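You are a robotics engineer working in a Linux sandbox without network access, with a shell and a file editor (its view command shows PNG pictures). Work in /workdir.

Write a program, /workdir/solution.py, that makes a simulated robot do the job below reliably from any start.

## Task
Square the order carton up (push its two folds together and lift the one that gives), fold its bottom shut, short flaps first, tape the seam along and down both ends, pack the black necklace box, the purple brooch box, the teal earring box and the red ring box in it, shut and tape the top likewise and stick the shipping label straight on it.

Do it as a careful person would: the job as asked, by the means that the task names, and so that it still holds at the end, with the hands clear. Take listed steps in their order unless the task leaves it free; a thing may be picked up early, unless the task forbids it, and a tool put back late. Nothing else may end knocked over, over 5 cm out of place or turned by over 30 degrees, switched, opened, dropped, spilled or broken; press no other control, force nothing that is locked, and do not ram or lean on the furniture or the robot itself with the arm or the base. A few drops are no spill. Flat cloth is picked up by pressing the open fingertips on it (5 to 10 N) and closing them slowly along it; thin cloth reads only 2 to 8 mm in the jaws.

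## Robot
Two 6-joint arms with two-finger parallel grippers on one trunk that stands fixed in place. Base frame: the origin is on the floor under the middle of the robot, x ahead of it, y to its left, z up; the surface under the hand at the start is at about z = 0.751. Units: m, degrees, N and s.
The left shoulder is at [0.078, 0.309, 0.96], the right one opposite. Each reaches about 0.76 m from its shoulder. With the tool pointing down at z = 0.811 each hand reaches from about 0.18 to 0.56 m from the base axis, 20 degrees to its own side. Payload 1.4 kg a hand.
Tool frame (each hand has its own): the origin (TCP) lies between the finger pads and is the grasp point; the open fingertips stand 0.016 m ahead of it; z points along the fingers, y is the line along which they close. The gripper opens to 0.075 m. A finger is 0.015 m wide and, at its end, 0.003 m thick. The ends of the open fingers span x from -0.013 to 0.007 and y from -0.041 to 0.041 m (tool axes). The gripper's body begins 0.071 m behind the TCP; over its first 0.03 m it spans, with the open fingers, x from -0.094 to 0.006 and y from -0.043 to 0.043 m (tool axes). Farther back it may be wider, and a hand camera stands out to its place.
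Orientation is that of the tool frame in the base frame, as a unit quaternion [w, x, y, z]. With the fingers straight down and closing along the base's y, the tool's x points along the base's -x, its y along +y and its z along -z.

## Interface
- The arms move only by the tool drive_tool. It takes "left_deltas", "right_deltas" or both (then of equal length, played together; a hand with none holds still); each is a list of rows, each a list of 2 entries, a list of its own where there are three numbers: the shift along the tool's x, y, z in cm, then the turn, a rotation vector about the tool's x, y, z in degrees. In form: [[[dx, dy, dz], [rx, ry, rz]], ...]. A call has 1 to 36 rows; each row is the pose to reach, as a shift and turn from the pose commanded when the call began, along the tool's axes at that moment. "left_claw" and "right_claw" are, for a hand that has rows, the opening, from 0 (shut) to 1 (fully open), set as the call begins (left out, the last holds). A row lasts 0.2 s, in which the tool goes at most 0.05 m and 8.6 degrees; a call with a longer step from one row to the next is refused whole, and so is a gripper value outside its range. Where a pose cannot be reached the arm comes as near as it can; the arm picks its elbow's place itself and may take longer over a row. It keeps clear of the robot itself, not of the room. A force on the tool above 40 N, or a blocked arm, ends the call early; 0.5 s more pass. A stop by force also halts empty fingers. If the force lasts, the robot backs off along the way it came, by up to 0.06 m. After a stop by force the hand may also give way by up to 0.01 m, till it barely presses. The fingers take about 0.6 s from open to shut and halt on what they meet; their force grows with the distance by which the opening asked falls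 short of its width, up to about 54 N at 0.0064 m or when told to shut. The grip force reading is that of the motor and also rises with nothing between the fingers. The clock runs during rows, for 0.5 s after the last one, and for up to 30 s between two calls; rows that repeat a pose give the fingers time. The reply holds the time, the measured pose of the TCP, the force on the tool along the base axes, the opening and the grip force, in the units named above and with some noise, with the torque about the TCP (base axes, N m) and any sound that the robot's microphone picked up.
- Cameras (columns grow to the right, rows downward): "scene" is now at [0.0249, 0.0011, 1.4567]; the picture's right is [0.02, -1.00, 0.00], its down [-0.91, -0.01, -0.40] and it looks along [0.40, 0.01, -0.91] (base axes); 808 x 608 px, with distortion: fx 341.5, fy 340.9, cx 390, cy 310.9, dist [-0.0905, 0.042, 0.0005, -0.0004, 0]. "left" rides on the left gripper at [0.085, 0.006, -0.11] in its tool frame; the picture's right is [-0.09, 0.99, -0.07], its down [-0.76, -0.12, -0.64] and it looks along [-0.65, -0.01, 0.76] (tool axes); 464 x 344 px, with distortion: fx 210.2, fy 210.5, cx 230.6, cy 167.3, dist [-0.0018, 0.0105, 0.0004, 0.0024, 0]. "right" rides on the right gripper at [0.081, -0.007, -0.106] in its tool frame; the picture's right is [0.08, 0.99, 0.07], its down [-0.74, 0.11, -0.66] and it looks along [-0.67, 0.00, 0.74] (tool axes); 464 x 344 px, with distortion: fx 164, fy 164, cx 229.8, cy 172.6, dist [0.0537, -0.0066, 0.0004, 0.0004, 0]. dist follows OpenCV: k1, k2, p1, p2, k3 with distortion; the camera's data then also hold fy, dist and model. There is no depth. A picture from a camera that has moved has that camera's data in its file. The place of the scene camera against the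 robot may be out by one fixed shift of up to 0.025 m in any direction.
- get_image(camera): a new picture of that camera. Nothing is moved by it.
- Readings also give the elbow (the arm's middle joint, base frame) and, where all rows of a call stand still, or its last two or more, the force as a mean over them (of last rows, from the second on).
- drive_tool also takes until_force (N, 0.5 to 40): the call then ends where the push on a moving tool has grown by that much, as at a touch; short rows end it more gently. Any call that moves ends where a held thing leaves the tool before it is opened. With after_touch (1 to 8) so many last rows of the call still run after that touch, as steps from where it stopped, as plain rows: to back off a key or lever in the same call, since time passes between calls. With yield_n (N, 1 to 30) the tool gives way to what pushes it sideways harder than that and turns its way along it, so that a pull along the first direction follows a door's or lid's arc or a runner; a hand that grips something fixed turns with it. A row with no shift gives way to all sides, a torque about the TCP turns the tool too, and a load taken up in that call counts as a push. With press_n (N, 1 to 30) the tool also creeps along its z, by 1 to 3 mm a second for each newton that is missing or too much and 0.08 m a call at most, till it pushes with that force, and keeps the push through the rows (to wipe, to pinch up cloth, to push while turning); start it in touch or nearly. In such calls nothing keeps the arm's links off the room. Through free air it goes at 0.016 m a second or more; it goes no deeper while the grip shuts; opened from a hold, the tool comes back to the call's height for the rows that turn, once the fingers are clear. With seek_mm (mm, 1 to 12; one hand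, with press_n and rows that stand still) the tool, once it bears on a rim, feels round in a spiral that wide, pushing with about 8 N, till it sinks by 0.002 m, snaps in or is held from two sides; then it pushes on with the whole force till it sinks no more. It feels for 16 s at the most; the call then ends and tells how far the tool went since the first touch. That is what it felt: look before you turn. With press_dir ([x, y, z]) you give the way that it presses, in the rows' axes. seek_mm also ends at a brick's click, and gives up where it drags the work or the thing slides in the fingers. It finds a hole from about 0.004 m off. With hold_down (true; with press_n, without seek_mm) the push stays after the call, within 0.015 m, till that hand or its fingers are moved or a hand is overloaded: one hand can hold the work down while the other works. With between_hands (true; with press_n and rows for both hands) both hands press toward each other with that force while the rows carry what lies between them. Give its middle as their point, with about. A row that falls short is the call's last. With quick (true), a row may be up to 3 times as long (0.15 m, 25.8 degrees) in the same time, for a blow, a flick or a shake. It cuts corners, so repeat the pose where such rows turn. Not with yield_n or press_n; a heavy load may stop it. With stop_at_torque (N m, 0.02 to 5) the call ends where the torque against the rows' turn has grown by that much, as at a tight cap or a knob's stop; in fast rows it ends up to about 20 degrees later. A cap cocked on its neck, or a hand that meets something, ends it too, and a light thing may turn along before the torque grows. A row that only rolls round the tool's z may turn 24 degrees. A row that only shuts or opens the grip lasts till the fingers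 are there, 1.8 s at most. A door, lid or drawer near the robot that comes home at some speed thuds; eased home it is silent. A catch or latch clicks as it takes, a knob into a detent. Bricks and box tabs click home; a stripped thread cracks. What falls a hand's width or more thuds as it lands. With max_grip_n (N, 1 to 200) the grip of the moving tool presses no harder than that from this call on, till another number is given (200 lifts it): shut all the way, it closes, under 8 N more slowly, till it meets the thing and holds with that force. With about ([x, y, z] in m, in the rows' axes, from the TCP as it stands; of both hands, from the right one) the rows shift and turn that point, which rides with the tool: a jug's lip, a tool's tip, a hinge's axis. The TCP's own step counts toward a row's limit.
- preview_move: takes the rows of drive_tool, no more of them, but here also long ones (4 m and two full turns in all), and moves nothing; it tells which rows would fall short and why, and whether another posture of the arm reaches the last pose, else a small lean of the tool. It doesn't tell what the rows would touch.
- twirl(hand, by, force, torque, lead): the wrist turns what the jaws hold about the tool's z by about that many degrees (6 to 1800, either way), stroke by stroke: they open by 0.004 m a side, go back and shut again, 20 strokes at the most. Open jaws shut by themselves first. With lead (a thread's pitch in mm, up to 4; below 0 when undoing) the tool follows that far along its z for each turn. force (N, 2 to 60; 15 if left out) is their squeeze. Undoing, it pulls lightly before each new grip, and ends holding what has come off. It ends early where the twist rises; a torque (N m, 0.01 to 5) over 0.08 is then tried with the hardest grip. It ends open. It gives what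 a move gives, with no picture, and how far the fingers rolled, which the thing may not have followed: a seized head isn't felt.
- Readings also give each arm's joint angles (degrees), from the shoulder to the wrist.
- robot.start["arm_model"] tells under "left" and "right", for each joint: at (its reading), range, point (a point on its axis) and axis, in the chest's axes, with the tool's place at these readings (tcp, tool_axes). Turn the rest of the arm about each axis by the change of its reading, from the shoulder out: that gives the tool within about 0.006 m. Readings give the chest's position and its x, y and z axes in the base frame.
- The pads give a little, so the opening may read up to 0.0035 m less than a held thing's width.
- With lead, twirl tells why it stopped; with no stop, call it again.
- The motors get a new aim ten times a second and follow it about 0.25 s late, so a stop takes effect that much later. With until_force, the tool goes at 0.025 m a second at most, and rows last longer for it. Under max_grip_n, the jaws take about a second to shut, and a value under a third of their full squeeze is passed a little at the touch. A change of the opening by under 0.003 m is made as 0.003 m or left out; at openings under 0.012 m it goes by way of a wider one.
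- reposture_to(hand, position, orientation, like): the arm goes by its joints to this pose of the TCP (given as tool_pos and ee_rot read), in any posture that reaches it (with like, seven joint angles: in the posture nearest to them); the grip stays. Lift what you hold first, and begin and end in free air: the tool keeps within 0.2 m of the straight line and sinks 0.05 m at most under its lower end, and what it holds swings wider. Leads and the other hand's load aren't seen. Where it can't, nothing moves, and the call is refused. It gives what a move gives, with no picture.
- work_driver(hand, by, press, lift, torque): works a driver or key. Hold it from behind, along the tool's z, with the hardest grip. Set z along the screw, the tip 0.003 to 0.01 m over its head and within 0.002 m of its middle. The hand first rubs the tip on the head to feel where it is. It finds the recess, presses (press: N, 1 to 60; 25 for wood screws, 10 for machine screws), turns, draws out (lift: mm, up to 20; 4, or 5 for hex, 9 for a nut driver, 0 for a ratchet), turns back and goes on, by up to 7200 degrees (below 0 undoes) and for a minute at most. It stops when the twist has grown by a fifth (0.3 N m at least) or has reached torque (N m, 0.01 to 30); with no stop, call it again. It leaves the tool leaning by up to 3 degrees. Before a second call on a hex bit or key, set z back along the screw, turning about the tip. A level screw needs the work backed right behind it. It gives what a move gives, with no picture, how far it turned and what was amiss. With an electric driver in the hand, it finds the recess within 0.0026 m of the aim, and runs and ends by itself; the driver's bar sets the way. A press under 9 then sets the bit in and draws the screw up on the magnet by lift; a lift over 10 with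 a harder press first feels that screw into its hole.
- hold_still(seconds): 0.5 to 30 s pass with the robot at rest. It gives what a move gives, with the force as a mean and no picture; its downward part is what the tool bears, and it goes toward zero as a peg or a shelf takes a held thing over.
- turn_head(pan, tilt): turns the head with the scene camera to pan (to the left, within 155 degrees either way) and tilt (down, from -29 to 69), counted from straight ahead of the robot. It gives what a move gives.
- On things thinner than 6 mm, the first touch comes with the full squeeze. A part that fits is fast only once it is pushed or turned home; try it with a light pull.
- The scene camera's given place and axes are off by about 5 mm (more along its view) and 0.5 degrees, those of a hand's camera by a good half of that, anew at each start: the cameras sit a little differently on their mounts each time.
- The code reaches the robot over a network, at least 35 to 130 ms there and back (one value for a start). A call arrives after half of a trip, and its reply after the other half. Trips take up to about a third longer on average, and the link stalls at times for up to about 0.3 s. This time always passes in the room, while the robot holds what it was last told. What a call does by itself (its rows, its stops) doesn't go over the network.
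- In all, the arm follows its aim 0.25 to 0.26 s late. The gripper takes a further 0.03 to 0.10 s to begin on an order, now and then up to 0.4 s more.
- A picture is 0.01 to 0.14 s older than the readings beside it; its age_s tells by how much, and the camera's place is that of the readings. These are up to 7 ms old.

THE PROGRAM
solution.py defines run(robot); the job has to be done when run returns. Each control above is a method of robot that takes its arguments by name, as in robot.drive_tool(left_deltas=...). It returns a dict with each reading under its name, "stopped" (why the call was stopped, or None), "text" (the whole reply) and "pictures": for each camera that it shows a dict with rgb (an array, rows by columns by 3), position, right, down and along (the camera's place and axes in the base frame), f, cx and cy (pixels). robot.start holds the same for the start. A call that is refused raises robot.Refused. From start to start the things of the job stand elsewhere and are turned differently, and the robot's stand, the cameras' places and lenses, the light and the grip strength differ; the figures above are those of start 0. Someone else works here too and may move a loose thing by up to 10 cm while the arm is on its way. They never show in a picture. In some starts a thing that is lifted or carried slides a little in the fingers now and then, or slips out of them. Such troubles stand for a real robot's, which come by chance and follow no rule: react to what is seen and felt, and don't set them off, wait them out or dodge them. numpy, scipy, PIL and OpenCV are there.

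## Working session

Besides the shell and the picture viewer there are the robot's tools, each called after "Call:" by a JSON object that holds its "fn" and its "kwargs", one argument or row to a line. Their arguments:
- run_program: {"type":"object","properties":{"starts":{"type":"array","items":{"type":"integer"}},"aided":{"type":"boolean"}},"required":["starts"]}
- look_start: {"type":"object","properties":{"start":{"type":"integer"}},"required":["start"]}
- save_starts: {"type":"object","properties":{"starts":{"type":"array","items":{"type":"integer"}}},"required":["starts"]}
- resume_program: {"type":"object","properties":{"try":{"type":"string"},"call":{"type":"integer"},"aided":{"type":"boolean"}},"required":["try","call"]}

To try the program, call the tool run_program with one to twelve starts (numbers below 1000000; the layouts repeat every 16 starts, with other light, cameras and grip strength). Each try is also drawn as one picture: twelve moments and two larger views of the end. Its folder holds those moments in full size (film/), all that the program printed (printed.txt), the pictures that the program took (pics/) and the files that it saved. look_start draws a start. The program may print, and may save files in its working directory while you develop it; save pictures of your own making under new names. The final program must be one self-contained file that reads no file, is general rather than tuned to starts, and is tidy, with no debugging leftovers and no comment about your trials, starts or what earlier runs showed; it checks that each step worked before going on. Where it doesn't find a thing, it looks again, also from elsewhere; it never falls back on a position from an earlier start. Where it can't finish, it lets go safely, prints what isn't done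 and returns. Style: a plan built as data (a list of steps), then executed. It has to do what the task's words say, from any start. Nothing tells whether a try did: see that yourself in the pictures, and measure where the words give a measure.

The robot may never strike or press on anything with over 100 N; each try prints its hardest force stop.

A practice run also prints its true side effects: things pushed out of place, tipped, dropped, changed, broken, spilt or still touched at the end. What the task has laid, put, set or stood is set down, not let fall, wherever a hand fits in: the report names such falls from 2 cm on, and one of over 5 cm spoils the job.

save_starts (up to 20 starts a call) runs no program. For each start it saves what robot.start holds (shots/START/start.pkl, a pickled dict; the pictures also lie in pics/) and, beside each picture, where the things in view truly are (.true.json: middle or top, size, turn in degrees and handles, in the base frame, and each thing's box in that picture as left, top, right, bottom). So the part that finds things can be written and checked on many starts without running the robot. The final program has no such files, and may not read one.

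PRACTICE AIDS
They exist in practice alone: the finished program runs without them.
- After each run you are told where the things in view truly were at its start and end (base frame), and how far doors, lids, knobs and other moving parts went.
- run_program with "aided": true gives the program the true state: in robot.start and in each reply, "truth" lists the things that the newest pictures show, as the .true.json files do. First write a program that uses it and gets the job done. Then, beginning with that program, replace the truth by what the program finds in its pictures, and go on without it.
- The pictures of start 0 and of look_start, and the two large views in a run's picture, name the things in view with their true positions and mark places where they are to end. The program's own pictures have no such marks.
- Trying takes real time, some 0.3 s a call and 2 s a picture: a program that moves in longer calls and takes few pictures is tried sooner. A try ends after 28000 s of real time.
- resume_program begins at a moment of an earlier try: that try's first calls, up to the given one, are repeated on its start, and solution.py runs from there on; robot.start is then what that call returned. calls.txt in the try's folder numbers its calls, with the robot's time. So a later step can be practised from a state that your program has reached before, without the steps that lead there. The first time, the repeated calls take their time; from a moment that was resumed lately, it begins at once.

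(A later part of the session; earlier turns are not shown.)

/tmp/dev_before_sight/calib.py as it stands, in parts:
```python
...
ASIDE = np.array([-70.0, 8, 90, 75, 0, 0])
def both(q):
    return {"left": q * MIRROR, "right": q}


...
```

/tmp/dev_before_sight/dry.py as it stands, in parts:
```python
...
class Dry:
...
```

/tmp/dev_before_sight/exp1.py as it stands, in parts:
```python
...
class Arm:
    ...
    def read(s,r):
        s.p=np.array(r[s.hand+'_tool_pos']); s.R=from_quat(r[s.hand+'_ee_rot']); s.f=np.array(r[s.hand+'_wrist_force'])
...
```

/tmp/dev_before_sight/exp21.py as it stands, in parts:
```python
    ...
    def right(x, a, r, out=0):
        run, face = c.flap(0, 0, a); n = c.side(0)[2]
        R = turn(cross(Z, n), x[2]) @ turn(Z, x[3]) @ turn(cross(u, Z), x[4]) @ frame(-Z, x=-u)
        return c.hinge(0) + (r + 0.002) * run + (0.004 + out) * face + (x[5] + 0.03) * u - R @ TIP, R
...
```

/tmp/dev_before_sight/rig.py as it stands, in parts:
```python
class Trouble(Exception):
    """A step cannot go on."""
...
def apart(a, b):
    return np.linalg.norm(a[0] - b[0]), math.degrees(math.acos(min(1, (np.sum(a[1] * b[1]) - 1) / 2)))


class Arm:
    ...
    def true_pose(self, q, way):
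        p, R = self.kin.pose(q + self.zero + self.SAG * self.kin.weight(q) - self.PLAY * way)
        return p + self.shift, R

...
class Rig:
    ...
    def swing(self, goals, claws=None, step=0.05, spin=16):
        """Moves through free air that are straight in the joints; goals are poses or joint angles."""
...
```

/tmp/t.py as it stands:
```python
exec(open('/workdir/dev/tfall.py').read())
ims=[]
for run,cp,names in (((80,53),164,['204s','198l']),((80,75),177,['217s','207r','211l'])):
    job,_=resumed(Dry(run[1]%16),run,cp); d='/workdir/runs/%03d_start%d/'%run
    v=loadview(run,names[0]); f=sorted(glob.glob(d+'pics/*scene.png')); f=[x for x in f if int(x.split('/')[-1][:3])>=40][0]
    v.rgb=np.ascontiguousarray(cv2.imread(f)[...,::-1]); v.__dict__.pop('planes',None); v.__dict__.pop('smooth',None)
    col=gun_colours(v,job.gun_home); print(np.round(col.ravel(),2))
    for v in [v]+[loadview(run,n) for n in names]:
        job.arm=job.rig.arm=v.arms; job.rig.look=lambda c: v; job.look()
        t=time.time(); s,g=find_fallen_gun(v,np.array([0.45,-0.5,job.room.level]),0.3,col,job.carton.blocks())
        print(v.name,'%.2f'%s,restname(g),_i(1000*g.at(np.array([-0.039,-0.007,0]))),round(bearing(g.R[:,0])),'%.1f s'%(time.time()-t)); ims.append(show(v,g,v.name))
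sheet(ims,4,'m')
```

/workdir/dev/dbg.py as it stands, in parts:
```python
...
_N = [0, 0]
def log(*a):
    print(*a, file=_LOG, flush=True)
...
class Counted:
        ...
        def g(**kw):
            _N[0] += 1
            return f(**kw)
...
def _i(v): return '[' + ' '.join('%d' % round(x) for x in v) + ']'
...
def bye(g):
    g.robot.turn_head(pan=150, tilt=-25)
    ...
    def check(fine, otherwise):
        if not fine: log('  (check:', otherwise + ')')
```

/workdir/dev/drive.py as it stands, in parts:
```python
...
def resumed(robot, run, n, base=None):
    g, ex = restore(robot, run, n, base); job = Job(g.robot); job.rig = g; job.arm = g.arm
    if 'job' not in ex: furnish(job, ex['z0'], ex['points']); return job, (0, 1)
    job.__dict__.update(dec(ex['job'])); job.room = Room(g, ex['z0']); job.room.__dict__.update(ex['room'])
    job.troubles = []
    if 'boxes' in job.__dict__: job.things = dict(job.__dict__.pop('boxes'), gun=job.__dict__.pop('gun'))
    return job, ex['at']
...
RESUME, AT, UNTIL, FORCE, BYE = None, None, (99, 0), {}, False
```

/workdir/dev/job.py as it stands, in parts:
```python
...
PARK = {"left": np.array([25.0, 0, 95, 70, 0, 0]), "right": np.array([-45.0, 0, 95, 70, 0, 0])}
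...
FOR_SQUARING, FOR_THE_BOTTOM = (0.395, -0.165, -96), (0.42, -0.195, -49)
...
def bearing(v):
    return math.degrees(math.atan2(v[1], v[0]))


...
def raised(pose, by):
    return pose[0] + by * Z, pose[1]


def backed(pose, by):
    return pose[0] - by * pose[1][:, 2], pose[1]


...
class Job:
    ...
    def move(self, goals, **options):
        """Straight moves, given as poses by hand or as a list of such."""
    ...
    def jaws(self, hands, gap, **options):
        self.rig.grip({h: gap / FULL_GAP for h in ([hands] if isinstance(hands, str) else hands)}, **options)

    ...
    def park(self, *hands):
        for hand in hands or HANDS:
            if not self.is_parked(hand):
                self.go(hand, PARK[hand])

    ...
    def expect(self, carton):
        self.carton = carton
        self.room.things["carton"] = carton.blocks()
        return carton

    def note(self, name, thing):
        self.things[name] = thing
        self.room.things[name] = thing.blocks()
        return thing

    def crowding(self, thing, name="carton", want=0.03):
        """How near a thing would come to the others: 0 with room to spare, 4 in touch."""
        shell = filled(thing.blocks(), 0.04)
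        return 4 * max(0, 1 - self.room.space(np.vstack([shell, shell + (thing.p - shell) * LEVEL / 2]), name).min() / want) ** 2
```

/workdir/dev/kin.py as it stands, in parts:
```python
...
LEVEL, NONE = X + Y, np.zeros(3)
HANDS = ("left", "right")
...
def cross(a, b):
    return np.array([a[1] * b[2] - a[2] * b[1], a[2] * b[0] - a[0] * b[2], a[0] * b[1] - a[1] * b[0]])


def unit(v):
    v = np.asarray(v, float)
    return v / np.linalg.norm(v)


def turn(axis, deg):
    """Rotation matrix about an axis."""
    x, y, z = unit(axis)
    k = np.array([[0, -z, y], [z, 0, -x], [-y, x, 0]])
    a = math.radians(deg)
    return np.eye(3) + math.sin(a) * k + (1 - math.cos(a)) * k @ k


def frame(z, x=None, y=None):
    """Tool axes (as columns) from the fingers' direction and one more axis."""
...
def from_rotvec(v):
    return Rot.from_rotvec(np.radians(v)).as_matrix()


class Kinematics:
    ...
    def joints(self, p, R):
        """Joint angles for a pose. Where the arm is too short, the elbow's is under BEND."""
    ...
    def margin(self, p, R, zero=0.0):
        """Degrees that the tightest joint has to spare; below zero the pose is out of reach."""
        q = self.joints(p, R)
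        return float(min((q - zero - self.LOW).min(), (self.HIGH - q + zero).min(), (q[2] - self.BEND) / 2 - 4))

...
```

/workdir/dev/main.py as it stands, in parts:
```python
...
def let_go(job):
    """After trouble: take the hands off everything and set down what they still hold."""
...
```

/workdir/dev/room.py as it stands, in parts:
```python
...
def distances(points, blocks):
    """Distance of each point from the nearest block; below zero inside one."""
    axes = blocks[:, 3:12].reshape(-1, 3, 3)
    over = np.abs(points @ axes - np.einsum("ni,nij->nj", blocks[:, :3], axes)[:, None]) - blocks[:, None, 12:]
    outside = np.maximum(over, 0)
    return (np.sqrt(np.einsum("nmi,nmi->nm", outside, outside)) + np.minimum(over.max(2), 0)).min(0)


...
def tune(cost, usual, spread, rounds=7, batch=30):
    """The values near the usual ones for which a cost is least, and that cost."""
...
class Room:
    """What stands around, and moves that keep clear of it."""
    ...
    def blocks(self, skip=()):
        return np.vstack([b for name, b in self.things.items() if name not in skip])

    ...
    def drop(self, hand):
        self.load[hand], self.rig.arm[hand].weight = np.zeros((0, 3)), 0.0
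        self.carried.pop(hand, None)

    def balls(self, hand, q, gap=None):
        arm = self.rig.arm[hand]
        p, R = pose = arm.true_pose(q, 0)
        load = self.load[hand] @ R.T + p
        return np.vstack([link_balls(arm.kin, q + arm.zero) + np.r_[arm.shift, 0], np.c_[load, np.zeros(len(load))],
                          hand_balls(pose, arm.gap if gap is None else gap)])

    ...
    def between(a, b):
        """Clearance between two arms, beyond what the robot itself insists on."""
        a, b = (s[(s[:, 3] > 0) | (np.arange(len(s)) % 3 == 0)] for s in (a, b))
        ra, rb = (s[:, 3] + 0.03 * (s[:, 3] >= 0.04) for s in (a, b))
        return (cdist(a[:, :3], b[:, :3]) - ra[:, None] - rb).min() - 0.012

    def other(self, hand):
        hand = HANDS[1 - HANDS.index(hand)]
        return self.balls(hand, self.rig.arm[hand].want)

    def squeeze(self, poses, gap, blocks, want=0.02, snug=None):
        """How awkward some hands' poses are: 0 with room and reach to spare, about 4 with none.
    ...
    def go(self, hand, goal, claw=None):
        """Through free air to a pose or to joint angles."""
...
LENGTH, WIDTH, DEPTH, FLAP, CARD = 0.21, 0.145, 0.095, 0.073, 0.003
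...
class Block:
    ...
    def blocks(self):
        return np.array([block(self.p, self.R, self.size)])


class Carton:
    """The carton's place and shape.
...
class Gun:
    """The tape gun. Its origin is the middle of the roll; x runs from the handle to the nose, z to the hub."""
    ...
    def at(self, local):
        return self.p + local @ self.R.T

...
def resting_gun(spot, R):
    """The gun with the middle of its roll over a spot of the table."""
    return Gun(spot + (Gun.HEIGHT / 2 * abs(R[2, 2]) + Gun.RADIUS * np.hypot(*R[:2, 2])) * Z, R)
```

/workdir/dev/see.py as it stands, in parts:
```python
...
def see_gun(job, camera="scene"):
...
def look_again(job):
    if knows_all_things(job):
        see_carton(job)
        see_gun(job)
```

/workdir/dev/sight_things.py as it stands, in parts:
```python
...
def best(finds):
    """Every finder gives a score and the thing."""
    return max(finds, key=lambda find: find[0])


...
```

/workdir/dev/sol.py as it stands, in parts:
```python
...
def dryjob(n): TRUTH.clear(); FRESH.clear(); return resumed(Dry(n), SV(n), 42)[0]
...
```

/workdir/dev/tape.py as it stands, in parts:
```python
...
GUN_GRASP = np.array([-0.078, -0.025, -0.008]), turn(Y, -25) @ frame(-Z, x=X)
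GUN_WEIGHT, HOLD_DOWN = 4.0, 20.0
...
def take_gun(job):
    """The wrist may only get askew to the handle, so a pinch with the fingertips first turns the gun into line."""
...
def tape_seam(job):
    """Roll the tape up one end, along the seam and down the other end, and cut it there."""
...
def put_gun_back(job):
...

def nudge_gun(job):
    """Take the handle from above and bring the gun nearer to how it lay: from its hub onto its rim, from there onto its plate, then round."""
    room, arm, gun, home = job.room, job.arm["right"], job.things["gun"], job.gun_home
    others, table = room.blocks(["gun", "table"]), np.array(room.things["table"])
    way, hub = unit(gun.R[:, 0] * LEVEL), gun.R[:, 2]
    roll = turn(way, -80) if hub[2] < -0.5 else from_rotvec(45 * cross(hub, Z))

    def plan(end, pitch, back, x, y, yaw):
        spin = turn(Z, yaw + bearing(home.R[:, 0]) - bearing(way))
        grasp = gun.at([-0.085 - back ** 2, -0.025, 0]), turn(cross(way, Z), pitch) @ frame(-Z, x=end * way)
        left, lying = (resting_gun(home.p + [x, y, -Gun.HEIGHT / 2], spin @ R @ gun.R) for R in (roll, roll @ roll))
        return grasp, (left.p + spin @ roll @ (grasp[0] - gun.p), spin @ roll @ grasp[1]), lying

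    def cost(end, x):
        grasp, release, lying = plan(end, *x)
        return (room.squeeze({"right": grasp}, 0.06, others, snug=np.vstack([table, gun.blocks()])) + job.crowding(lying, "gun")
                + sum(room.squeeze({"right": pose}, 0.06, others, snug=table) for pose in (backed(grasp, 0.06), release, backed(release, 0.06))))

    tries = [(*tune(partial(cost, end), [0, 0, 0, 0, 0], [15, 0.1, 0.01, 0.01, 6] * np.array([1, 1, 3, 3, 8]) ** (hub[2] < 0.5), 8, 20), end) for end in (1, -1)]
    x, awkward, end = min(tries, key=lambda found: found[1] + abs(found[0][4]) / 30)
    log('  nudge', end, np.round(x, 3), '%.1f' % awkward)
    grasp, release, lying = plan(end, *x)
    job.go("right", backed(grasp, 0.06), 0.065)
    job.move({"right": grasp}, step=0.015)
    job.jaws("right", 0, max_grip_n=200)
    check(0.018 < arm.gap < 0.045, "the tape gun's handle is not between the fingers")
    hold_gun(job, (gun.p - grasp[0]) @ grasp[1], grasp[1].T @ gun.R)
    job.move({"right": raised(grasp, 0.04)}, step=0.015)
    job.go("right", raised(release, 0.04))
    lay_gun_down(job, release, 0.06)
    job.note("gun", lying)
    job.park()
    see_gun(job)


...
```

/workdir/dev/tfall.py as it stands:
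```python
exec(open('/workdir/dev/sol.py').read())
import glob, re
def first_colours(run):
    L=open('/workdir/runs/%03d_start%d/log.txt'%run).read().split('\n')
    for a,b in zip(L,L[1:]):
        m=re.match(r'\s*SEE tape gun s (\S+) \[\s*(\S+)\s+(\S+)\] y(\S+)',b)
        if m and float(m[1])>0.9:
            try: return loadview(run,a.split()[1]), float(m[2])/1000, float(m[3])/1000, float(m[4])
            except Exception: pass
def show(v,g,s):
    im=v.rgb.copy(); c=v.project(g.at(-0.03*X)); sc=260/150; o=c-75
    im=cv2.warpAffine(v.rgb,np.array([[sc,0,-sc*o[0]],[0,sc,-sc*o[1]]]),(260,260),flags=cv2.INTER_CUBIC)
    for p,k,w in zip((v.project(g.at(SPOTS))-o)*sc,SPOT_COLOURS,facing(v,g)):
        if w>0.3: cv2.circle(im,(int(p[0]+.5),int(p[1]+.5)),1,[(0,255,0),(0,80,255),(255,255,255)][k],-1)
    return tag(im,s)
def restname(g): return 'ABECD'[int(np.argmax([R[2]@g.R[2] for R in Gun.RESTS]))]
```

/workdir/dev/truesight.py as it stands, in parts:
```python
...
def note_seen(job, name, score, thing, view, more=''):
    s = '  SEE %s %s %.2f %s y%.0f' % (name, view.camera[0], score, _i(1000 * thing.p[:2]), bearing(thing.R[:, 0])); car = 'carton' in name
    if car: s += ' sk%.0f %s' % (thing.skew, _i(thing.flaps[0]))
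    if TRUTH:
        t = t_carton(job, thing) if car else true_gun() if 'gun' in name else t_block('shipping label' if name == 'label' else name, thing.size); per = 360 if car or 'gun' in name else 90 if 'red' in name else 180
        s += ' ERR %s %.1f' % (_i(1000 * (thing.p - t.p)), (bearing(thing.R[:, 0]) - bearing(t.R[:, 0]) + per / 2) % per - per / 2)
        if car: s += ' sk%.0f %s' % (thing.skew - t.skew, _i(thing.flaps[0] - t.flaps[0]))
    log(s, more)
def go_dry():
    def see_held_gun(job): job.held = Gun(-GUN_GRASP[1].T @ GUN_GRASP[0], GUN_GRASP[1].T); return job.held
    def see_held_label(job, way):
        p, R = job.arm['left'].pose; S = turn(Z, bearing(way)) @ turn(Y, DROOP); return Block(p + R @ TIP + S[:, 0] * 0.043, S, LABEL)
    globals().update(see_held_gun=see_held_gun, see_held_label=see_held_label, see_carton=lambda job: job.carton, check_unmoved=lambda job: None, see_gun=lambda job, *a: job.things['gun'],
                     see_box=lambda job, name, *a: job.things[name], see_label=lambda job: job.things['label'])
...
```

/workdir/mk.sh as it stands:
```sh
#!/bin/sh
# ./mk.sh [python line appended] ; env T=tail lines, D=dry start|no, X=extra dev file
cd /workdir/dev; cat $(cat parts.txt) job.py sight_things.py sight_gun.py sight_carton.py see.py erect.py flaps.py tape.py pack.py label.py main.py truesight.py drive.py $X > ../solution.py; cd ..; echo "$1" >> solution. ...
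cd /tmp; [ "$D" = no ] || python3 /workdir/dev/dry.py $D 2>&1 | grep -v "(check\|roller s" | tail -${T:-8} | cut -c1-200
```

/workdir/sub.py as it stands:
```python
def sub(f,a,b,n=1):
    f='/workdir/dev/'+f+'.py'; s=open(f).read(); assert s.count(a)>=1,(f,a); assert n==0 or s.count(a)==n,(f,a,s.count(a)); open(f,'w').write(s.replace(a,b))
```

```bash
cd /workdir && cat > /tmp/e.py <<'E'
from sub import sub
sub('see', '"gun" not in job.fallen or view.camera in HANDS', '"gun" not in job.fallen or camera in HANDS')
sub('tape', '''def put_gun_back(job):
    room, arm, home = job.room, job.arm["right"], job.gun_home
    held = see_held_gun(job)
    poses = [(home.p - R @ held.p, R) for R in (turn(Z, askew) @ home.R @ held.R.T for askew in range(42))]
    pose = max(poses, key=lambda p: min(3, arm.margin(p), arm.margin(raised(p, 0.07))))
    job.go("right", raised(pose, 0.07))
    job.move({"right": raised(pose, 0.004)}, step=0.015)
    arm.weight = 0.0
    job.move({"right": pose}, rest=1)
    job.jaws("right", 0.045)
    room.drop("right")
    job.move({"right": raised(pose, 0.07)})
    job.note("gun", Gun(pose[0] + pose[1] @ held.p, pose[1] @ held.R))
    job.park()
    see_gun(job)
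''', '''def put_gun_back(job):
    home, held = job.gun_home, see_held_gun(job)
    pose = first_in_reach(job, ((home.p - R @ held.p, R) for R in (turn(Z, askew) @ home.R @ held.R.T for askew in range(42))))
    lay_gun_down(job, pose, 0.045, Gun(pose[0] + pose[1] @ held.p, pose[1] @ held.R))
''')
sub('tape', '''def lay_gun_down(job, pose, gap):
    job.move({"right": raised(pose, 0.004)}, step=0.015)
''', '''def first_in_reach(job, poses):
    return max(poses, key=lambda pose: min(3, *map(job.arm["right"].margin, (pose, raised(pose, 0.07)))))


def gun_grasp(job):
    gun = job.things["gun"]
    return first_in_reach(job, ((gun.at(GUN_GRASP[0]), turn(Z, askew) @ gun.R @ GUN_GRASP[1]) for askew in range(38)))


def lay_gun_down(job, pose, gap, lying):
    job.go("right", raised(pose, 0.06))
    check_gun_held(job)
    job.move({"right": raised(pose, 0.004)}, step=0.015)
''')
sub('tape', '''    job.move({"right": backed(pose, 0.06)}, step=0.015)
''', '''    job.move({"right": off_the_handle(pose)}, step=0.015)
    job.note("gun", lying)
    job.park()
    see_gun(job)
''')
sub('tape', '''def lay_gun_down(''', '''def off_the_handle(pose):
    """Upward, as far as the jaws' faces allow."""
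    return pose[0] + 0.065 * unit(Z - pose[1][2, 1] * pose[1][:, 1] - 0.3 * pose[1][:, 2]), pose[1]


def lay_gun_down(''')
sub('tape', '''        gun = job.things["gun"]
        poses = [(gun.at(GUN_GRASP[0]), turn(Z, askew) @ gun.R @ GUN_GRASP[1]) for askew in range(38)]
        pose = max(poses, key=lambda p: min(3, arm.margin(p), arm.margin(raised(p, 0.07))))
''', '''        pose = gun_grasp(job)
''')
sub('tape', '''    job.go("right", raised(release, 0.04))
    lay_gun_down(job, release, 0.06)
    job.note("gun", lying)
    job.park()
    see_gun(job)


def bring_gun_home(job, within=(0.035, 20)):
    for _ in range(5):
        if not is_gun_home(job, within):
            nudge_gun(job)
''', '''    lay_gun_down(job, release, 0.06, lying)


def right_gun(job, until):
    for _ in range(5):
        if until(job):
            return
        nudge_gun(job)
    raise Trouble("the tape gun does not come to lie as it should")
''')
sub('tape', "(backed(grasp, 0.06), release, backed(release, 0.06))", "(off_the_handle(grasp), release, off_the_handle(release))")
sub('tape', 'job.go("right", backed(grasp, 0.06), 0.065)', 'job.go("right", off_the_handle(grasp), 0.065)')
sub('tape', '''def is_gun_home(job, within=(0.035, 20)):
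    gun, home = job.things["gun"], job.gun_home
    return (np.array(apart((gun.p, gun.R), (home.p, home.R))) < within).all()
''', '''def is_gun_handy(job):
    return job.things["gun"].R[2, 2] > 0.9 and job.room.squeeze({"right": gun_grasp(job)}, 0.06, job.room.blocks(["gun", "table"])) < 4


def is_gun_home(job):
    gun, home = job.things["gun"], job.gun_home
    return (np.array(apart((gun.p, gun.R), (home.p, home.R))) < [0.035, 18]).all()
''')
sub('see', '''def see_held_gun(job):
    """The gun's place in the right hand's axes; where the picture is not clear, as it was before."""
    check(job.arm["right"].gap > 0.015, "the tape gun is not in the hand")
''', '''def check_gun_held(job):
    check(job.arm["right"].gap > 0.015, "the tape gun is not in the hand")


def see_held_gun(job):
    """The gun's place in the right hand's axes; where the picture is not clear, as it was before."""
    check_gun_held(job)
''')
sub('main', "[see_gun, bring_gun_home]", "[see_gun, partial(right_gun, until=is_gun_home)]")
sub('main', "partial(bring_gun_home, within=(0.05, 45))", "partial(right_gun, until=is_gun_handy)")
E
PYTHONPATH=. python3 /tmp/e.py; D=no ./mk.sh; python3 /tmp/t.py 2>&1 | grep -v "tune "; cat > /tmp/t2.py <<'E'
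exec(open('/workdir/dev/tfall.py').read())
go_dry(); dice=np.random.default_rng(1)
for n in range(16):
    job=dryjob(n); job.expect(Carton([*FOR_THE_BOTTOM[:2], job.room.level+FLAP+DEPTH/2], turn(Z,FOR_THE_BOTTOM[2]), 90, [[53,90,53,90],[0]*4])); job.park(); h=job.gun_home
    print('L',n, is_gun_handy(job), '%.1f'%job.room.squeeze({"right": gun_grasp(job)}, 0.06, job.room.blocks(["gun", "table"])))
    if n%4==3:
      for k,R in enumerate(Gun.RESTS):
        yaw=dice.uniform(0,360); g=job.note('gun', resting_gun(np.array([0.47,-0.56,job.room.level]), turn(Z,yaw)@R)); t=time.time()
        try: nudge_gun(job); r='ok'
        except Trouble as e: r=str(e); job.room.drop('right'); job.arm['right'].want=PARK['right']; job.arm['right'].sent=job.rig.robot._r.pose['right']=job.arm['right'].kin.pose(PARK['right'])
        print('   ', 'ABECD'[k], round(bearing(g.R[:,0])), r, '%.0f s'%(time.time()-t))
E
python3 /tmp/t2.py 2>&1 | grep -v "tune \|^#\|(check" | tr '\n' ' ' | sed 's/  nudge/\n nudge/g; s/  */ /g'
```

```text
[4.7  1.11 0.66 4.95 0.45 1.04 4.04 0.3  0.28]
204s 1.21 A [505 -590 783] 10 4.9 s
204s 1.02 C [500 -606 802] 67 4.8 s
198l 0.83 C [498 -601 802] 67 4.4 s
[4.72 0.88 0.82 4.96 0.28 1.07 4.11 0.22 0.3 ]
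217s 0.72 A [539 -448 779] 16 4.9 s
217s 0.94 D [469 -509 841] 59 4.7 s
207r 0.58 A [480 -524 779] -78 4.2 s
211l 0.54 D [469 -506 841] 58 4.2 s
L 0 True 2.2 L 1 True 2.0 L 2 True 2.2 L 3 True 1.8 
 nudge 1 [-17.765 -0. -0.009 0.009 5.381] 42.9 A -176 ok 1 s 
 nudge -1 [ 4.081 0.109 0.02 -0.025 63.673] 18.7 B -18 ok 1 s 
 nudge 1 [ 6.767 -0.004 0.01 -0.008 19.403] 0.0 E 52 ok 2 s 
 nudge 1 [ -37.894 0.001 0.021 -0.029 -144.821] 22.4 C 162 ok 1 s 
 nudge -1 [ 12.096 -0.027 -0.016 -0.031 -65.266] 1.3 D -68 ok 1 s L 4 True 1.7 L 5 True 2.0 L 6 True 2.1 L 7 True 1.9 
 nudge 1 [-23.266 0.04 -0.022 0.027 4.511] 102.1 A 152 the right arm is too short for a move 1 s 
 nudge -1 [ 0.89 0.151 0.019 -0.02 68.543] 19.6 B -62 ok 2 s 
 nudge 1 [-26.209 -0.003 0.02 0. 63.965] 15.6 E 147 ok 2 s 
 nudge -1 [ 11.185 0.25 0.012 -0.04 -122.046] 0.0 C 18 ok 2 s 
 nudge 1 [ -28.362 0.089 0. -0.069 -121.84 ] 0.0 D -170 ok 1 s L 8 True 2.2 L 9 True 2.0 L 10 True 1.9 L 11 True 1.8 
 nudge -1 [ 5.976 0.08 0.007 -0.011 -8.05 ] 0.2 A -89 ok 2 s 
 nudge 1 [-29.712 0.044 0.028 -0.069 38.194] 24.4 B -166 ok 2 s 
 nudge 1 [-26.23 0.006 -0.026 -0.035 43.003] 15.6 E 119 ok 2 s 
 nudge 1 [ -37.878 0.013 0.017 -0.026 -151.963] 22.1 C 104 ok 1 s 
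 nudge -1 [ 14.729 0.027 -0.017 -0.037 -60.687] 2.5 D -71 ok 1 s L 12 True 2.2 L 13 True 2.1 L 14 True 2.1 L 15 True 1.7 
 nudge 1 [-26.304 -0.152 -0.014 -0.014 16.034] 50.2 A 163 ok 2 s 
 nudge 1 [-1.462 0.149 0.02 -0.063 58.111] 18.2 B 48 ok 2 s 
 nudge 1 [-23.613 0.01 0.021 -0.058 32.162] 15.5 E 145 ok 2 s 
 nudge -1 [ 14.581 0.019 0.101 -0.047 -124.05 ] 0.6 C -107 ok 2 s 
 nudge -1 [ 11.578 0.05 0.025 -0.059 -67.587] 1.9 D -86 ok 2 s 
```

```bash
cd /workdir && cat > /tmp/e.py <<'E'
s=open('dev/tape.py').read(); a=s.index('def nudge_gun'); b=s.index('    job.go("right", off_the_handle(grasp)')
s=s[:a]+'''def nudge_gun(job):
    """Take the handle from above and bring the gun nearer to how it lay: from its hub onto its rim, from there onto its plate, then round."""
    room, arm, gun, home = job.room, job.arm["right"], job.things["gun"], job.gun_home
    others, table = room.blocks(["gun", "table"]), np.array(room.things["table"])
    way, hub = unit(gun.R[:, 0] * LEVEL), gun.R[:, 2]
    roll, fall = (turn(way, 80), turn(way, 10)) if hub[2] < -0.5 else [from_rotvec(45 * cross(hub, Z))] * 2

    def awkward(pose, snug):
        return room.squeeze({"right": pose}, 0.06, others, snug=snug) + room.squeeze({"right": off_the_handle(pose)}, 0.06, others)

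    def taken(end, pitch, back):
        return gun.at([-0.085 - abs(back), -0.025, 0]), turn(cross(way, Z), pitch) @ frame(-Z, x=end * way)

    def left(grasp, yaw, shift):
        R, spot = turn(Z, yaw + bearing(home.R[:, 0]) - bearing(way)) @ roll, home.p + [*shift, -Gun.HEIGHT / 2]
        return (resting_gun(spot, R @ gun.R).p + R @ (grasp[0] - gun.p), R @ grasp[1]), resting_gun(spot, R @ fall @ gun.R)

    def cost(*plan):
        release, lying = left(*plan)
        return awkward(release, table) + job.crowding(lying, "gun") + abs(bearing(home.R.T @ lying.R[:, 0])) / 30

    plans = []
    for end in (1, -1):
        x, first = tune(lambda x: awkward(taken(end, *x), np.vstack([table, gun.blocks()])), [0, 0], [15, 0.015])
        grasp = taken(end, *x)
        for yaw in sorted(range(0, 360, 10), key=lambda yaw: cost(grasp, yaw, [0, 0]))[:4]:
            shift, second = tune(partial(cost, grasp, yaw), [0, 0], [0.008 if hub[2] > 0.5 else 0.025] * 2, 3, 10)
            plans.append((-first - second, grasp, *left(grasp, yaw, shift)))
    awk, grasp, release, lying = best(plans)
    log('  nudge', _i(1000 * (grasp[0] - gun.p) @ gun.R), _i(1000 * (lying.p - home.p)), '%.0f %.1f' % (bearing(home.R.T @ lying.R[:, 0]), -awk))
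'''+s[b:]
open('dev/tape.py','w').write(s)
E
PYTHONPATH=. python3 /tmp/e.py; D=no ./mk.sh; python3 /tmp/t2.py 2>&1 | grep -v "tune \|^#\|(check\|^L" | tr '\n' ' ' | sed 's/  nudge/\n nudge/g; s/  */ /g'
```

```text
 nudge [-85 -25 0] [-11 -19 0] -140 12.3 A -176 ok 1 s 
 nudge [-94 -25 0] [10 -13 27] -60 4.9 B -18 ok 2 s 
 nudge [-109 -25 0] [-5 -32 0] -3 0.1 E 52 ok 2 s 
 nudge [-88 -25 0] [27 -21 0] -152 27.2 C 162 ok 2 s 
 nudge [-85 -25 0] [20 2 0] -6 1.5 D -68 ok 2 s 
 nudge [-86 -25 0] [-30 -6 0] -130 12.1 A 152 ok 1 s 
 nudge [-94 -25 0] [-21 -38 27] -60 2.4 B -62 ok 2 s 
 nudge [-85 -25 0] [0 0 0] 47 17.4 E 147 ok 2 s 
 nudge [-87 -25 0] [0 0 0] -52 1.7 C 18 ok 2 s 
 nudge [-93 -25 0] [-6 8 0] -56 3.0 D -170 ok 2 s 
 nudge [-94 -25 0] [4 -4 0] -10 0.5 A -89 ok 2 s 
 nudge [-85 -25 0] [41 -21 27] -110 5.8 B -166 ok 3 s 
 nudge [-85 -25 0] [-12 -29 0] 47 17.3 E 119 ok 2 s 
 nudge [-89 -25 0] [17 -29 0] -142 26.9 C 104 ok 2 s 
 nudge [-85 -25 0] [6 -9 0] 4 2.5 D -71 ok 2 s 
 nudge [-85 -25 0] [-3 -19 0] -150 15.6 A 163 ok 2 s 
 nudge [-94 -25 0] [-8 -70 27] -60 9.0 B 48 ok 2 s 
 nudge [-85 -25 0] [38 -37 0] 57 16.5 E 145 ok 2 s 
 nudge [-87 -25 0] [-9 -69 0] -52 4.5 C -107 ok 2 s 
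 nudge [-85 -25 0] [39 -41 0] -6 2.1 D -86 ok 2 s 
```

```bash
cd /workdir && grep CHECKPOINT runs/080_start54/log.txt | sed -n 7,11p; cat > dev/exp43.py <<'E'

def run(robot):
    job, at = resumed(robot, *RESUME)
    route = job.room.route
    def short(hand, goal, gap, *a):
        r = route(hand, goal, gap, *a)
        if sys._getframe(3).f_code.co_name == 'tape_seam':
            path = np.vstack([np.linspace(a, b, 20) for a, b in zip([job.arm[hand].want] + r, r)])
            log('  route', [_i(1000 * job.arm[hand].true_pose(q, 0)[0]) for q in r])
            k = int(FR[0] * (len(path) - 1)); job.rig.swing({hand: r[:k // 20] + [path[k]]}, step=0.035); job.jaws(hand, 0.075); job.jaws(hand, 0); raise Trouble('dropped')
        return r
    job.room.route = short
    try:
        while FR:
            log('>> DROP', FR[0])
            try: take_gun(job); tape_seam(job)
            except Trouble as e: log('TROUBLE', e)
            FR.pop(0)
            for _ in range(3):
                try: let_go(job); look_again(job); right_gun(job, is_gun_handy); break
                except Trouble as e: log('TROUBLE', e); print('TROUBLE', e, _N[0])
            else: break
    except Exception as e:
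        import traceback; print(traceback.format_exc()[-600:])
    job.rig.swing(both(np.array([-100., -20, 60, 0, 0, 0]))); bye(job.rig)
E
python3 - <<'E'
s=open('/workdir/dev/truesight.py').read()
s=s.replace("    if car: s += ' sk%.0f %s' % (thing.skew, _i(thing.flaps[0]))\n","    if car: s += ' sk%.0f %s' % (thing.skew, _i(thing.flaps[0]))\n    if 'gun' in name: s += ' ' + 'ABECD'[int(np.argmax([R[2] @ thing.R[2] for R in Gun.RESTS]))] + (' mid%s' % _i(1000 * thing.at(np.array([-0.039, -0.007, 0]))) if 'gun' in job.fallen else '')\n")
open('/workdir/dev/truesight.py','w').write(s)
E
N=$(grep "CHECKPOINT fold_long" runs/080_start54/log.txt | head -1 | awk '{print $NF}'); echo $N; X=exp43.py D=no ./mk.sh "RESUME=((80,54),$N); FR=[0.3,0.5,0.2,0.4,0.7,1.0,0.35,0.6]"
```

```text
CHECKPOINT fold_short_flaps 4.4 s 102
CHECKPOINT place_carton 4.4 s 112
CHECKPOINT fold_long_flaps 3.5 s 135
CHECKPOINT take_gun 0.3 s 143
CHECKPOINT tape_seam 1.2 s 177
135
```

Call:
{"fn": "resume_program", "kwargs": {
  "try": "080_start54",
  "call": 135,
  "aided": true
}}

```text
start 54: the program ran to its end; ended at 234 s after 25 calls; force stops 0; side effects: none; picture: runs/081_start54/film.png
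truly, at the start (base frame, m): order carton middle [0.485, -0.188, 0.757], turned -92.0 degrees; black necklace box middle [0.434, 0.191, 0.77], turned -97.0 degrees; order carton inside top [0.443, -0.186, 0.831], turned -92.0 degrees; purple brooch box middle [0.436, 0.056, 0.772], turned -122.0 degrees; teal earring box middle [0.528, 0.078, 0.771], turned -124.0 degrees; red ring box middle [0.557, 0.179, 0.776], turned -98.0 degrees; shipping label middle [0.682, 0.063, 0.831], turned -100.0 degrees; order carton front bottom flap middle [0.401, -0.185, 0.757], turned to 0.0 degrees (shut 90.0, open 0.0); order carton left bottom flap middle [0.406, -0.152, 0.763], turned to 0.0 degrees (shut 90.0, open 0.0); order carton back bottom flap middle [0.396, -0.33, 0.766], turned to 0.0 degrees (shut 90.0, open 0.0); order carton left wall middle [0.487, -0.155, 0.763], turned to 2.0 degrees (shut 90.0, open 0.0); order carton back wall middle [0.48, -0.333, 0.766], turned to 178.0 degrees (shut 90.0, open 0.0); order carton left top flap middle [0.567, -0.158, 0.763], turned to 0.0 degrees (shut 90.0, open 0.0); order carton front top flap middle [0.57, -0.191, 0.757], turned to 0.0 degrees (shut 90.0, open 0.0); order carton back top flap middle [0.564, -0.336, 0.766], turned to 0.0 degrees (shut 90.0, open 0.0); red tape gun middle [0.511, -0.512, 0.785], turned 21.0 degrees
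truly, at the end (base frame, m): order carton middle [0.364, -0.248, 0.876], turned -51.0 degrees; black necklace box middle [0.434, 0.191, 0.77], turned -97.0 degrees; purple brooch box middle [0.436, 0.056, 0.772], turned -122.0 degrees; teal earring box middle [0.528, 0.078, 0.771], turned -124.0 degrees; shipping label middle [0.682, 0.063, 0.831], turned -100.0 degrees
truly, parts that move: order carton front bottom flap turns from 90 (shut) to 0 (open) degrees: 0 at the start, -1.5 to 90.3 on the way, 53.3 at the end; order carton left bottom flap turns from 90 (shut) to 0 (open) degrees: 0 at the start, 0 to 164.2 on the way, 89.6 at the end; order carton back bottom flap turns from 90 (shut) to 0 (open) degrees: 0 at the start, -3.5 to 90.3 on the way, 53.2 at the end; order carton left wall turns from 90 (shut) to 0 (open) degrees: 2 at the start, 2 to 135 on the way, 87.3 at the end; order carton back wall turns from 90 (shut) to 0 (open) degrees: 178 at the start, 45 to 178 on the way, 92.7 at the end; order carton left top flap turns from 90 (shut) to 0 (open) degrees: 0 at the start, 0 to 0 on the way, 0 at the end; order carton front top flap turns from 90 (shut) to 0 (open) degrees: 0 at the start, -1.7 to 3.5 on the way, 1.3 at the end; order carton back top flap turns from 90 (shut) to 0 (open) degrees: 0 at the start, -2.2 to 3.8 on the way, 1.9 at the end
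    ~~~~^^^^^^
  File "solution.py", line 1652, in find
    score, gun = find_fallen_gun(view, near * LEVEL + floor, reach, job.gun_colours, job.carton.blocks())
                 ~~~~~~~~~~~~~~~^^^^^^^^^^^^^^^^^^^^^^^^^^^^^^^^^^^^^^^^^^^^^^^^^^^^^^^^^^^^^^^^^^^^^^^^^
  File "solution.py", line 1505, in find_fallen_gun
    likely = view.free * ~screened * np.clip([3 * (table - own) / (table + own) for own in map(unlike, colours)], -0.6, 1)
                                                                                           ~~~^^^^^^^^^^^^^^^^^
TypeError: 'NoneType' object is not iterable
```

```bash
cd /workdir && cat > gl <<'E'
#!/bin/sh
d=$(ls -d /workdir/runs/* | tail -1); grep "DROP\|route\|TROUBLE\|SEE tape gun\|nudge\|gun\[\|stopped\|leant" $d/log.txt | sed -n "/${1:-DROP}/,\$p" | awk '/^#|^PIC/ && !/stopped|leant/ {match($0,/gun\[[^ ]* y[-0-9]*( t[-0-9]*)?/); last=$1 " " substr($0,RSTART,RLENGTH); next} {if (last) print last; last=""; print}' | sed 's/ ERR.*//; s/  */ /g; s/SEE tape gun//' | grep -v "TROUBLE dropped" | cut -c1-150 | head -${2:-70}
E
chmod +x gl; ./gl
```

```text
>> DROP 0.3
#136 gun[0.511,-0.512,0.785] y21 t0
  r 0.99 [537 -490] y21 A
#143 gun[0.509,-0.505,0.882] y29 t2
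 route ['[410 -553 876]', '[448 -497 1247]', '[536 -327 1064]']
#146 gun[0.452,-0.555,0.785] y47 t0
```

```bash
cd /workdir && sed -i 's/^    route = job.room.route$/    route = job.room.route; job.gun_colours = gun_colours(job.look(), job.things["gun"]); log(job.gun_colours)/' dev/exp43.py && D=no ./mk.sh && cat > /tmp/t3.py <<'E'
exec(open('/workdir/dev/tfall.py').read())
go_dry()
for run,cps in (((80,54),None),((80,57),None)):
  L=open('/workdir/runs/%03d_start%d/log.txt'%run).read()
  for cp in re.findall(r'CHECKPOINT take_gun.* (\d+)',L):
    job,_=resumed(Dry(run[1]%16),run,int(cp)); room=job.room; A=job.arm['right']; c=job.carton
    way, across, lid = -c.R[:, 0], c.R[:, 1], c.lid
    def roller(s, z, tilt, *_):
        nose = turn(across, tilt) @ -way
        R = np.c_[nose, cross(nose, across), -across] @ job.held.R.T
        return lid + s * way + z * Z - R @ job.held.at(Gun.ROLLER), R
    goal=A.joints(roller(-0.15,-0.042,85)); print(cp,_i(A.want),_i(goal))
    for q in np.linspace(A.want,goal,9):
        b=room.balls('right',q); p,R=A.true_pose(q,0)
        print('  ',_i(1000*p),_i(1000*(p+R@job.held.p)),{n:round(1000*d) for n,t in room.things.items() if (d:=(distances(b[:,:3],np.array(t))-b[:,3]).min())<0.04}, round(1000*room.between(b,room.other('right'))))
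  break
E
python3 /tmp/t3.py 2>&1 | grep -v "tune \|^#"
```

```text
143 [-43 41 82 50 26 114] [-17 13 90 26 49 -32]
   [474 -541 874] [530 -481 882] {} 206
   [489 -507 902] [520 -431 907] {} 202
   [498 -474 927] [502 -392 921] {'carton': 31} 183
   [503 -444 949] [483 -368 926] {'carton': 0} 134
   [507 -418 969] [472 -357 927] {'carton': -1} 80
   [512 -395 989] [472 -357 927] {'carton': -1} 53
   [518 -374 1010] [487 -362 934] {'carton': -1} 63
   [527 -353 1034] [515 -365 953] {'carton': -1} 102
   [536 -330 1063] [550 -360 988] {'carton': -1} 141
399 [-43 46 71 57 26 110] [-17 24 91 16 52 -35]
   [485 -550 874] [537 -487 882] {} 221
   [502 -515 892] [527 -437 897] {} 205
   [512 -482 908] [511 -400 901] {'carton': 26} 170
   [520 -452 920] [495 -377 897] {'carton': 7} 121
   [526 -426 931] [487 -367 888] {'carton': -1} 73
   [535 -402 942] [493 -367 880] {'carton': -1} 61
   [545 -380 954] [513 -370 879] {'carton': -1} 77
   [558 -357 970] [547 -369 890] {'table': 29, 'carton': -1} 123
   [571 -331 992] [587 -360 916] {'table': 39, 'carton': 22} 171
```

```bash
cd /workdir && cat > /tmp/e.py <<'E'
from sub import sub
sub('tape', '''    job.go("right", roller(-0.15, -0.042, 85))
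''', '''    job.go("right", right.joints(roller(-0.15, room.level + 0.125 - lid[2], 85)) + ASIDE)
    job.go("right", roller(-0.15, -0.042, 85))
    check_gun_held(job)
''')
sub('job', "LIFT = np.array([0.0, -9, 0, 9, 0, 0])", "LIFT, ASIDE = np.array([0.0, -9, 0, 9, 0, 0]), np.array([-26.0, 0, 0, 0, 0, 0])")
E
PYTHONPATH=. python3 /tmp/e.py; D=no ./mk.sh; sed -i 's/goal=A.joints(roller(-0.15,-0.042,85)); print/goal=A.joints(roller(-0.15,-0.042,85)); via=A.joints(roller(-0.15, room.level + 0.125 - lid[2], 85)) + ASIDE; print/; s/for q in np.linspace(A.want,goal,9):/for q in np.r_[np.linspace(A.want,via,7),np.linspace(via,goal,4)[1:]]:/' /tmp/t3.py; python3 /tmp/t3.py 2>&1 | grep -v "tune \|^#"
```

```text
143 [-43 41 82 50 26 114] [-17 13 90 26 49 -32]
   [474 -541 874] [530 -481 882] {} 206
   [476 -528 910] [504 -451 912] {} 208
   [472 -520 941] [472 -439 925] {} 210
   [467 -517 968] [446 -450 925] {'carton': 31} 162
   [464 -522 994] [437 -482 927] {'carton': 7} 157
   [466 -530 1023] [446 -527 943] {} 212
   [470 -539 1060] [470 -572 985] {} 221
   [503 -473 1061] [507 -506 986] {} 213
   [525 -403 1062] [534 -434 987] {} 196
   [536 -330 1063] [550 -360 988] {'carton': -1} 141
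399 [-43 46 71 57 26 110] [-17 24 91 16 52 -35]
   [485 -550 874] [537 -487 882] {} 221
   [490 -539 909] [512 -460 911] {} 222
   [489 -532 939] [483 -452 922] {} 195
   [487 -531 966] [462 -466 923] {} 162
   [487 -537 992] [458 -499 925] {} 176
   [493 -546 1022] [473 -544 942] {} 222
   [502 -555 1060] [503 -588 985] {} 221
   [538 -486 1037] [544 -518 962] {} 210
   [561 -410 1015] [572 -441 939] {} 199
   [571 -331 992] [587 -360 916] {'table': 39, 'carton': 22} 171
```

```bash
cd /workdir && sed -i 's/np.array(\[-26.0, 0/np.array([-33.0, 0/' dev/job.py && cat > dev/routelog.py <<'E'

_route = Room.route
def route(self, hand, goal, gap, *a):
    r = _route(self, hand, goal, gap, *a)
    if self.carried.get(hand) and len(r) > 1: print('ROUTE', sys._getframe(3).f_code.co_name, [round(1000 * self.rig.arm[hand].true_pose(q, 0)[0][2]) for q in r])
    return r
Room.route = route
E
cat dryall.sh; X=routelog.py D=no ./mk.sh; cd /tmp; for n in 0 5 8 11; do (python3 /workdir/dev/dry.py $n > /tmp/dry$n.txt 2>&1 &) ; [ $n = 5 ] && sleep 40; done; sleep 45; for n in 0 5 8 11; do echo L$n; grep "ROUTE\|TROUBLE\|DONE\|nudge\|CRASH" /tmp/dry$n.txt | grep -v tune | tr '\n' ' '; echo; done
```

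```text
#!/bin/sh
cd /tmp; echo ${1:-$(seq 0 15)} | tr ' ' '\n' | OMP_NUM_THREADS=1 xargs -P2 -I{} sh -c 'python3 /workdir/dev/dry.py {} > /tmp/dry{}.txt 2>&1'
for n in ${1:-$(seq 0 15)}; do echo "== $n"; grep -v "(check\|roller s\|packed\|   by.* 0\.[0-9]$\|dry ok\|ALL DONE" /tmp/dry$n.txt | awk '/^>>/{s=$2"."$3; next}{print s, $0}' | cut -c1-${W:-170}; done
L0
ROUTE tape_seam [900, 1084, 1054] ROUTE tape_seam [1084, 1124, 1174, 1057] ROUTE lay_gun_down [1176, 1477, 1307, 1108, 1048, 830] ROUTE set_box_down [857, 897, 947, 827] ROUTE pack_box [979, 1116, 1075, 1051, 966] ROUTE pack_box [863, 903, 953, 1000, 970] ROUTE pack_box [864, 919, 1110, 1070, 1036, 968] ROUTE pack_box [871, 911, 961, 1048, 1008, 978] ROUTE lay_gun_down [1155, 1130, 1097, 1117, 830] ALL DONE 
L5
ROUTE tape_seam [1091, 1131, 1064] ROUTE lay_gun_down [1200, 1504, 1359, 1193, 864, 835] ROUTE set_box_down [862, 833] ROUTE pack_box [860, 904, 947, 1114, 1091, 973] ROUTE set_box_down [866, 836] ROUTE pack_box [868, 908, 958, 1007, 977] ROUTE pack_box [867, 907, 1045, 1005, 975] ROUTE pack_box [877, 917, 967, 1055, 1015, 985] ROUTE lay_gun_down [1170, 1239, 1338, 1179, 861, 835] ALL DONE 
L8

L11
```

```bash
cd /workdir && cat > /tmp/e.py <<'E'
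from sub import sub
sub('tape', '''    job.held = Gun(p, R)
    job.arm["right"].weight, job.arm["right"].weight_at = GUN_WEIGHT, job.held.at([-0.005, -0.012, 0])
''', '''    arm, job.held = job.arm["right"], Gun(p, R)
    arm.weight, arm.weight_at = GUN_WEIGHT, job.held.at([-0.005, -0.012, 0])
    job.note("gun", held_at(job, arm.pose))
''')
sub('tape', '''def hold_gun(''', '''def held_at(job, pose):
    return Gun(pose[0] + pose[1] @ job.held.p, pose[1] @ job.held.R)


def hold_gun(''')
sub('tape', "Gun(pose[0] + pose[1] @ held.p, pose[1] @ held.R))", "held_at(job, pose))")
E
PYTHONPATH=. python3 /tmp/e.py; X=routelog.py D=no ./mk.sh; ./dryall.sh "0 5 8 11" | grep -v "pack_box\|set_box" | grep "==\|ROUTE\|TROUBLE\|nudge\|CRASH\|^2.[567]\|^8.[678]\|^10"
```

```text
== 0
2.5 ROUTE tape_seam [900, 940, 1084, 1054]
2.5    WATCH rm3@2370
2.6 ROUTE lay_gun_down [1176, 1155, 1393, 1307, 1135, 830]
2.6    WATCH r>back6@2304
8.7 ROUTE lay_gun_down [1155, 1130, 1097, 1117, 830]
8.7    WATCH r>back6@2304
10.0   SEE tape gun s 0.97 [460 -502] y8 A ERR [-7 -8 -2] 1.0 
== 5
2.6 ROUTE lay_gun_down [1232, 1275, 1353, 918, 903, 864, 835]
8.7 ROUTE lay_gun_down [1139, 1119, 1094, 1088, 1156, 1284, 835]
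10.0   SEE tape gun s 0.92 [545 -562] y2 A ERR [-3 18 -1] -7.0 
== 8
2.5 ROUTE tape_seam [904, 1129, 1089, 1059]
2.6 ROUTE lay_gun_down [1185, 1241, 1397, 1319, 1148, 859, 833]
8.7 ROUTE lay_gun_down [1051, 1042, 1021, 1035, 1047, 1022, 1037, 1238, 1131, 833]
10.0   SEE tape gun s 0.88 [526 -442] y16 A ERR [9 2 -1] 1.0 
== 11
2.5   tune tape_seam [40 87 0.03 -20] 3.1 0:lm8
2.5 ROUTE tape_seam [1245, 1058]
2.5    WATCH arms-1@2382
2.6 ROUTE lay_gun_down [1229, 1265, 1248, 1342, 1182, 832]
8.7 ROUTE lay_gun_down [1167, 1228, 1214, 1325, 1166, 832]
10.0   SEE tape gun s 0.71 [582 -436] y16 A ERR [1 -2 -1] 1.0 
10.0   SEE tape gun s 0.71 [582 -436] y16 A ERR [1 -2 -1] 1.0 
10.0   SEE tape gun r 0.94 [582 -437] y162 A ERR [1 -3 -1] 147.0 
10.1   tune nudge_gun [-40 0.014] 15.0 0:rm-1 1:rm2
10.1   tune nudge_gun [0 0] 7.5 
10.1   tune nudge_gun [0 0] 7.9 
10.1   tune nudge_gun [-0.007 -0.012] 7.6 
10.1   tune nudge_gun [-0.007 -0.012] 8.3 
10.1   tune nudge_gun [-15 -0] 257.1 0:rm-54 1:rm-54
10.1   tune nudge_gun [-0.005 -0.017] 11.1 0:rm9,r>carto5 1:rm3
10.1   tune nudge_gun [-0.011 -0.025] 8.8 0:rm6 1:rm7
10.1   tune nudge_gun [-0.007 -0.009] 15.8 0:r>carto-1 1:rm3,r>carto7
10.1   tune nudge_gun [-0.011 0.003] 25.1 0:r>carto-1 1:rm5,r>carto-1
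10.1   nudge [-99 -25 0] [0 0 0] -160 22.5
10.1 TROUBLE right_gun the right arm is too short for a move [2458, 2450] nudge_gun(job)
10.- ROUTE park [798, 873, 902, 1005, 1021]
10.-    WATCH rm-1@2446
10.- GIVEN UP 10
```

```bash
cd /workdir && sed -i 's/\[see_gun, partial(right_gun/[look_again, partial(right_gun/' dev/main.py && X=exp43.py D=no ./mk.sh "RESUME=((80,54),135); FR=[0.5,0.7,1.0,0.35,0.6,0.8,0.9,0.43]"
```

```text
(no output)
```

Call:
{"fn": "resume_program", "kwargs": {
  "try": "080_start54",
  "call": 135,
  "aided": true
}}

```text
start 54: the program ran to its end; ended at 374 s after 59 calls; force stops 0; side effects: none; picture: runs/082_start54/film.png
truly, at the start (base frame, m): order carton middle [0.485, -0.188, 0.757], turned -92.0 degrees; black necklace box middle [0.434, 0.191, 0.77], turned -97.0 degrees; order carton inside top [0.443, -0.186, 0.831], turned -92.0 degrees; purple brooch box middle [0.436, 0.056, 0.772], turned -122.0 degrees; teal earring box middle [0.528, 0.078, 0.771], turned -124.0 degrees; red ring box middle [0.557, 0.179, 0.776], turned -98.0 degrees; shipping label middle [0.682, 0.063, 0.831], turned -100.0 degrees; order carton front bottom flap middle [0.401, -0.185, 0.757], turned to 0.0 degrees (shut 90.0, open 0.0); order carton left bottom flap middle [0.406, -0.152, 0.763], turned to 0.0 degrees (shut 90.0, open 0.0); order carton back bottom flap middle [0.396, -0.33, 0.766], turned to 0.0 degrees (shut 90.0, open 0.0); order carton left wall middle [0.487, -0.155, 0.763], turned to 2.0 degrees (shut 90.0, open 0.0); order carton back wall middle [0.48, -0.333, 0.766], turned to 178.0 degrees (shut 90.0, open 0.0); order carton left top flap middle [0.567, -0.158, 0.763], turned to 0.0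 degrees (shut 90.0, open 0.0); order carton front top flap middle [0.57, -0.191, 0.757], turned to 0.0 degrees (shut 90.0, open 0.0); order carton back top flap middle [0.564, -0.336, 0.766], turned to 0.0 degrees (shut 90.0, open 0.0); red tape gun middle [0.511, -0.512, 0.785], turned 21.0 degrees
truly, at the end (base frame, m): order carton inside top [0.422, -0.201, 0.918], turned -52.0 degrees; purple brooch box middle [0.436, 0.056, 0.772], turned -122.0 degrees
truly, parts that move: order carton front bottom flap turns from 90 (shut) to 0 (open) degrees: 0 at the start, 0 to 90.3 on the way, 53.3 at the end; order carton left bottom flap turns from 90 (shut) to 0 (open) degrees: 0 at the start, 0 to 90 on the way, 89.9 at the end; order carton back bottom flap turns from 90 (shut) to 0 (open) degrees: 0 at the start, 0 to 90.3 on the way, 53.2 at the end; order carton left wall turns from 90 (shut) to 0 (open) degrees: 2 at the start, 2 to 87.3 on the way, 87.3 at the end; order carton back wall turns from 90 (shut) to 0 (open) degrees: 178 at the start, 92.7 to 178 on the way, 92.7 at the end; order carton left top flap turns from 90 (shut) to 0 (open) degrees: 0 at the start, 0 to 0 on the way, 0 at the end; order carton front top flap turns from 90 (shut) to 0 (open) degrees: 0 at the start, 0 to 1.4 on the way, 1.4 at the end; order carton back top flap turns from 90 (shut) to 0 (open) degrees: 0 at the start, 0 to 1.8 on the way, 1.8 at the end
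TROUBLE the tape gun is not to be seen 168
TROUBLE the tape gun is not to be seen 180
TROUBLE the tape gun is not to be seen 192
```

```bash
cd /workdir && ./gl
```

```text
>> DROP 0.5
  r 0.99 [538 -490] y21 A
#144 gun[0.508,-0.506,0.881] y28 t2
 route ['[437 -587 1130]', '[437 -587 1090]', '[437 -587 1060]']
#146 gun[0.437,-0.612,1.07] y-75 t91
  s 0.68 [235 -195] y-141 B mid[269 -176 782]
  s 0.66 [238 -191] y-141 B mid[273 -172 782]
  r 0.40 [262 -116] y-150 A mid[292 -91 782]
  l 0.53 [329 -286] y-93 C mid[331 -248 800]
TROUBLE the tape gun is not to be seen
  s 0.67 [236 -198] y-139 B mid[270 -178 782]
  s 0.70 [236 -184] y-143 B mid[271 -166 782]
  r 0.40 [262 -128] y-165 A mid[298 -111 782]
  l 0.58 [302 -743] y-0 E mid[264 -743 797]
TROUBLE the tape gun is not to be seen
  s 0.72 [236 -183] y-144 B mid[272 -165 782]
  s 0.69 [238 -184] y-143 B mid[273 -166 782]
  r 0.40 [286 -116] y-150 A mid[316 -90 782]
  l 0.49 [334 -273] y-90 C mid[333 -235 800]
TROUBLE the tape gun is not to be seen
```

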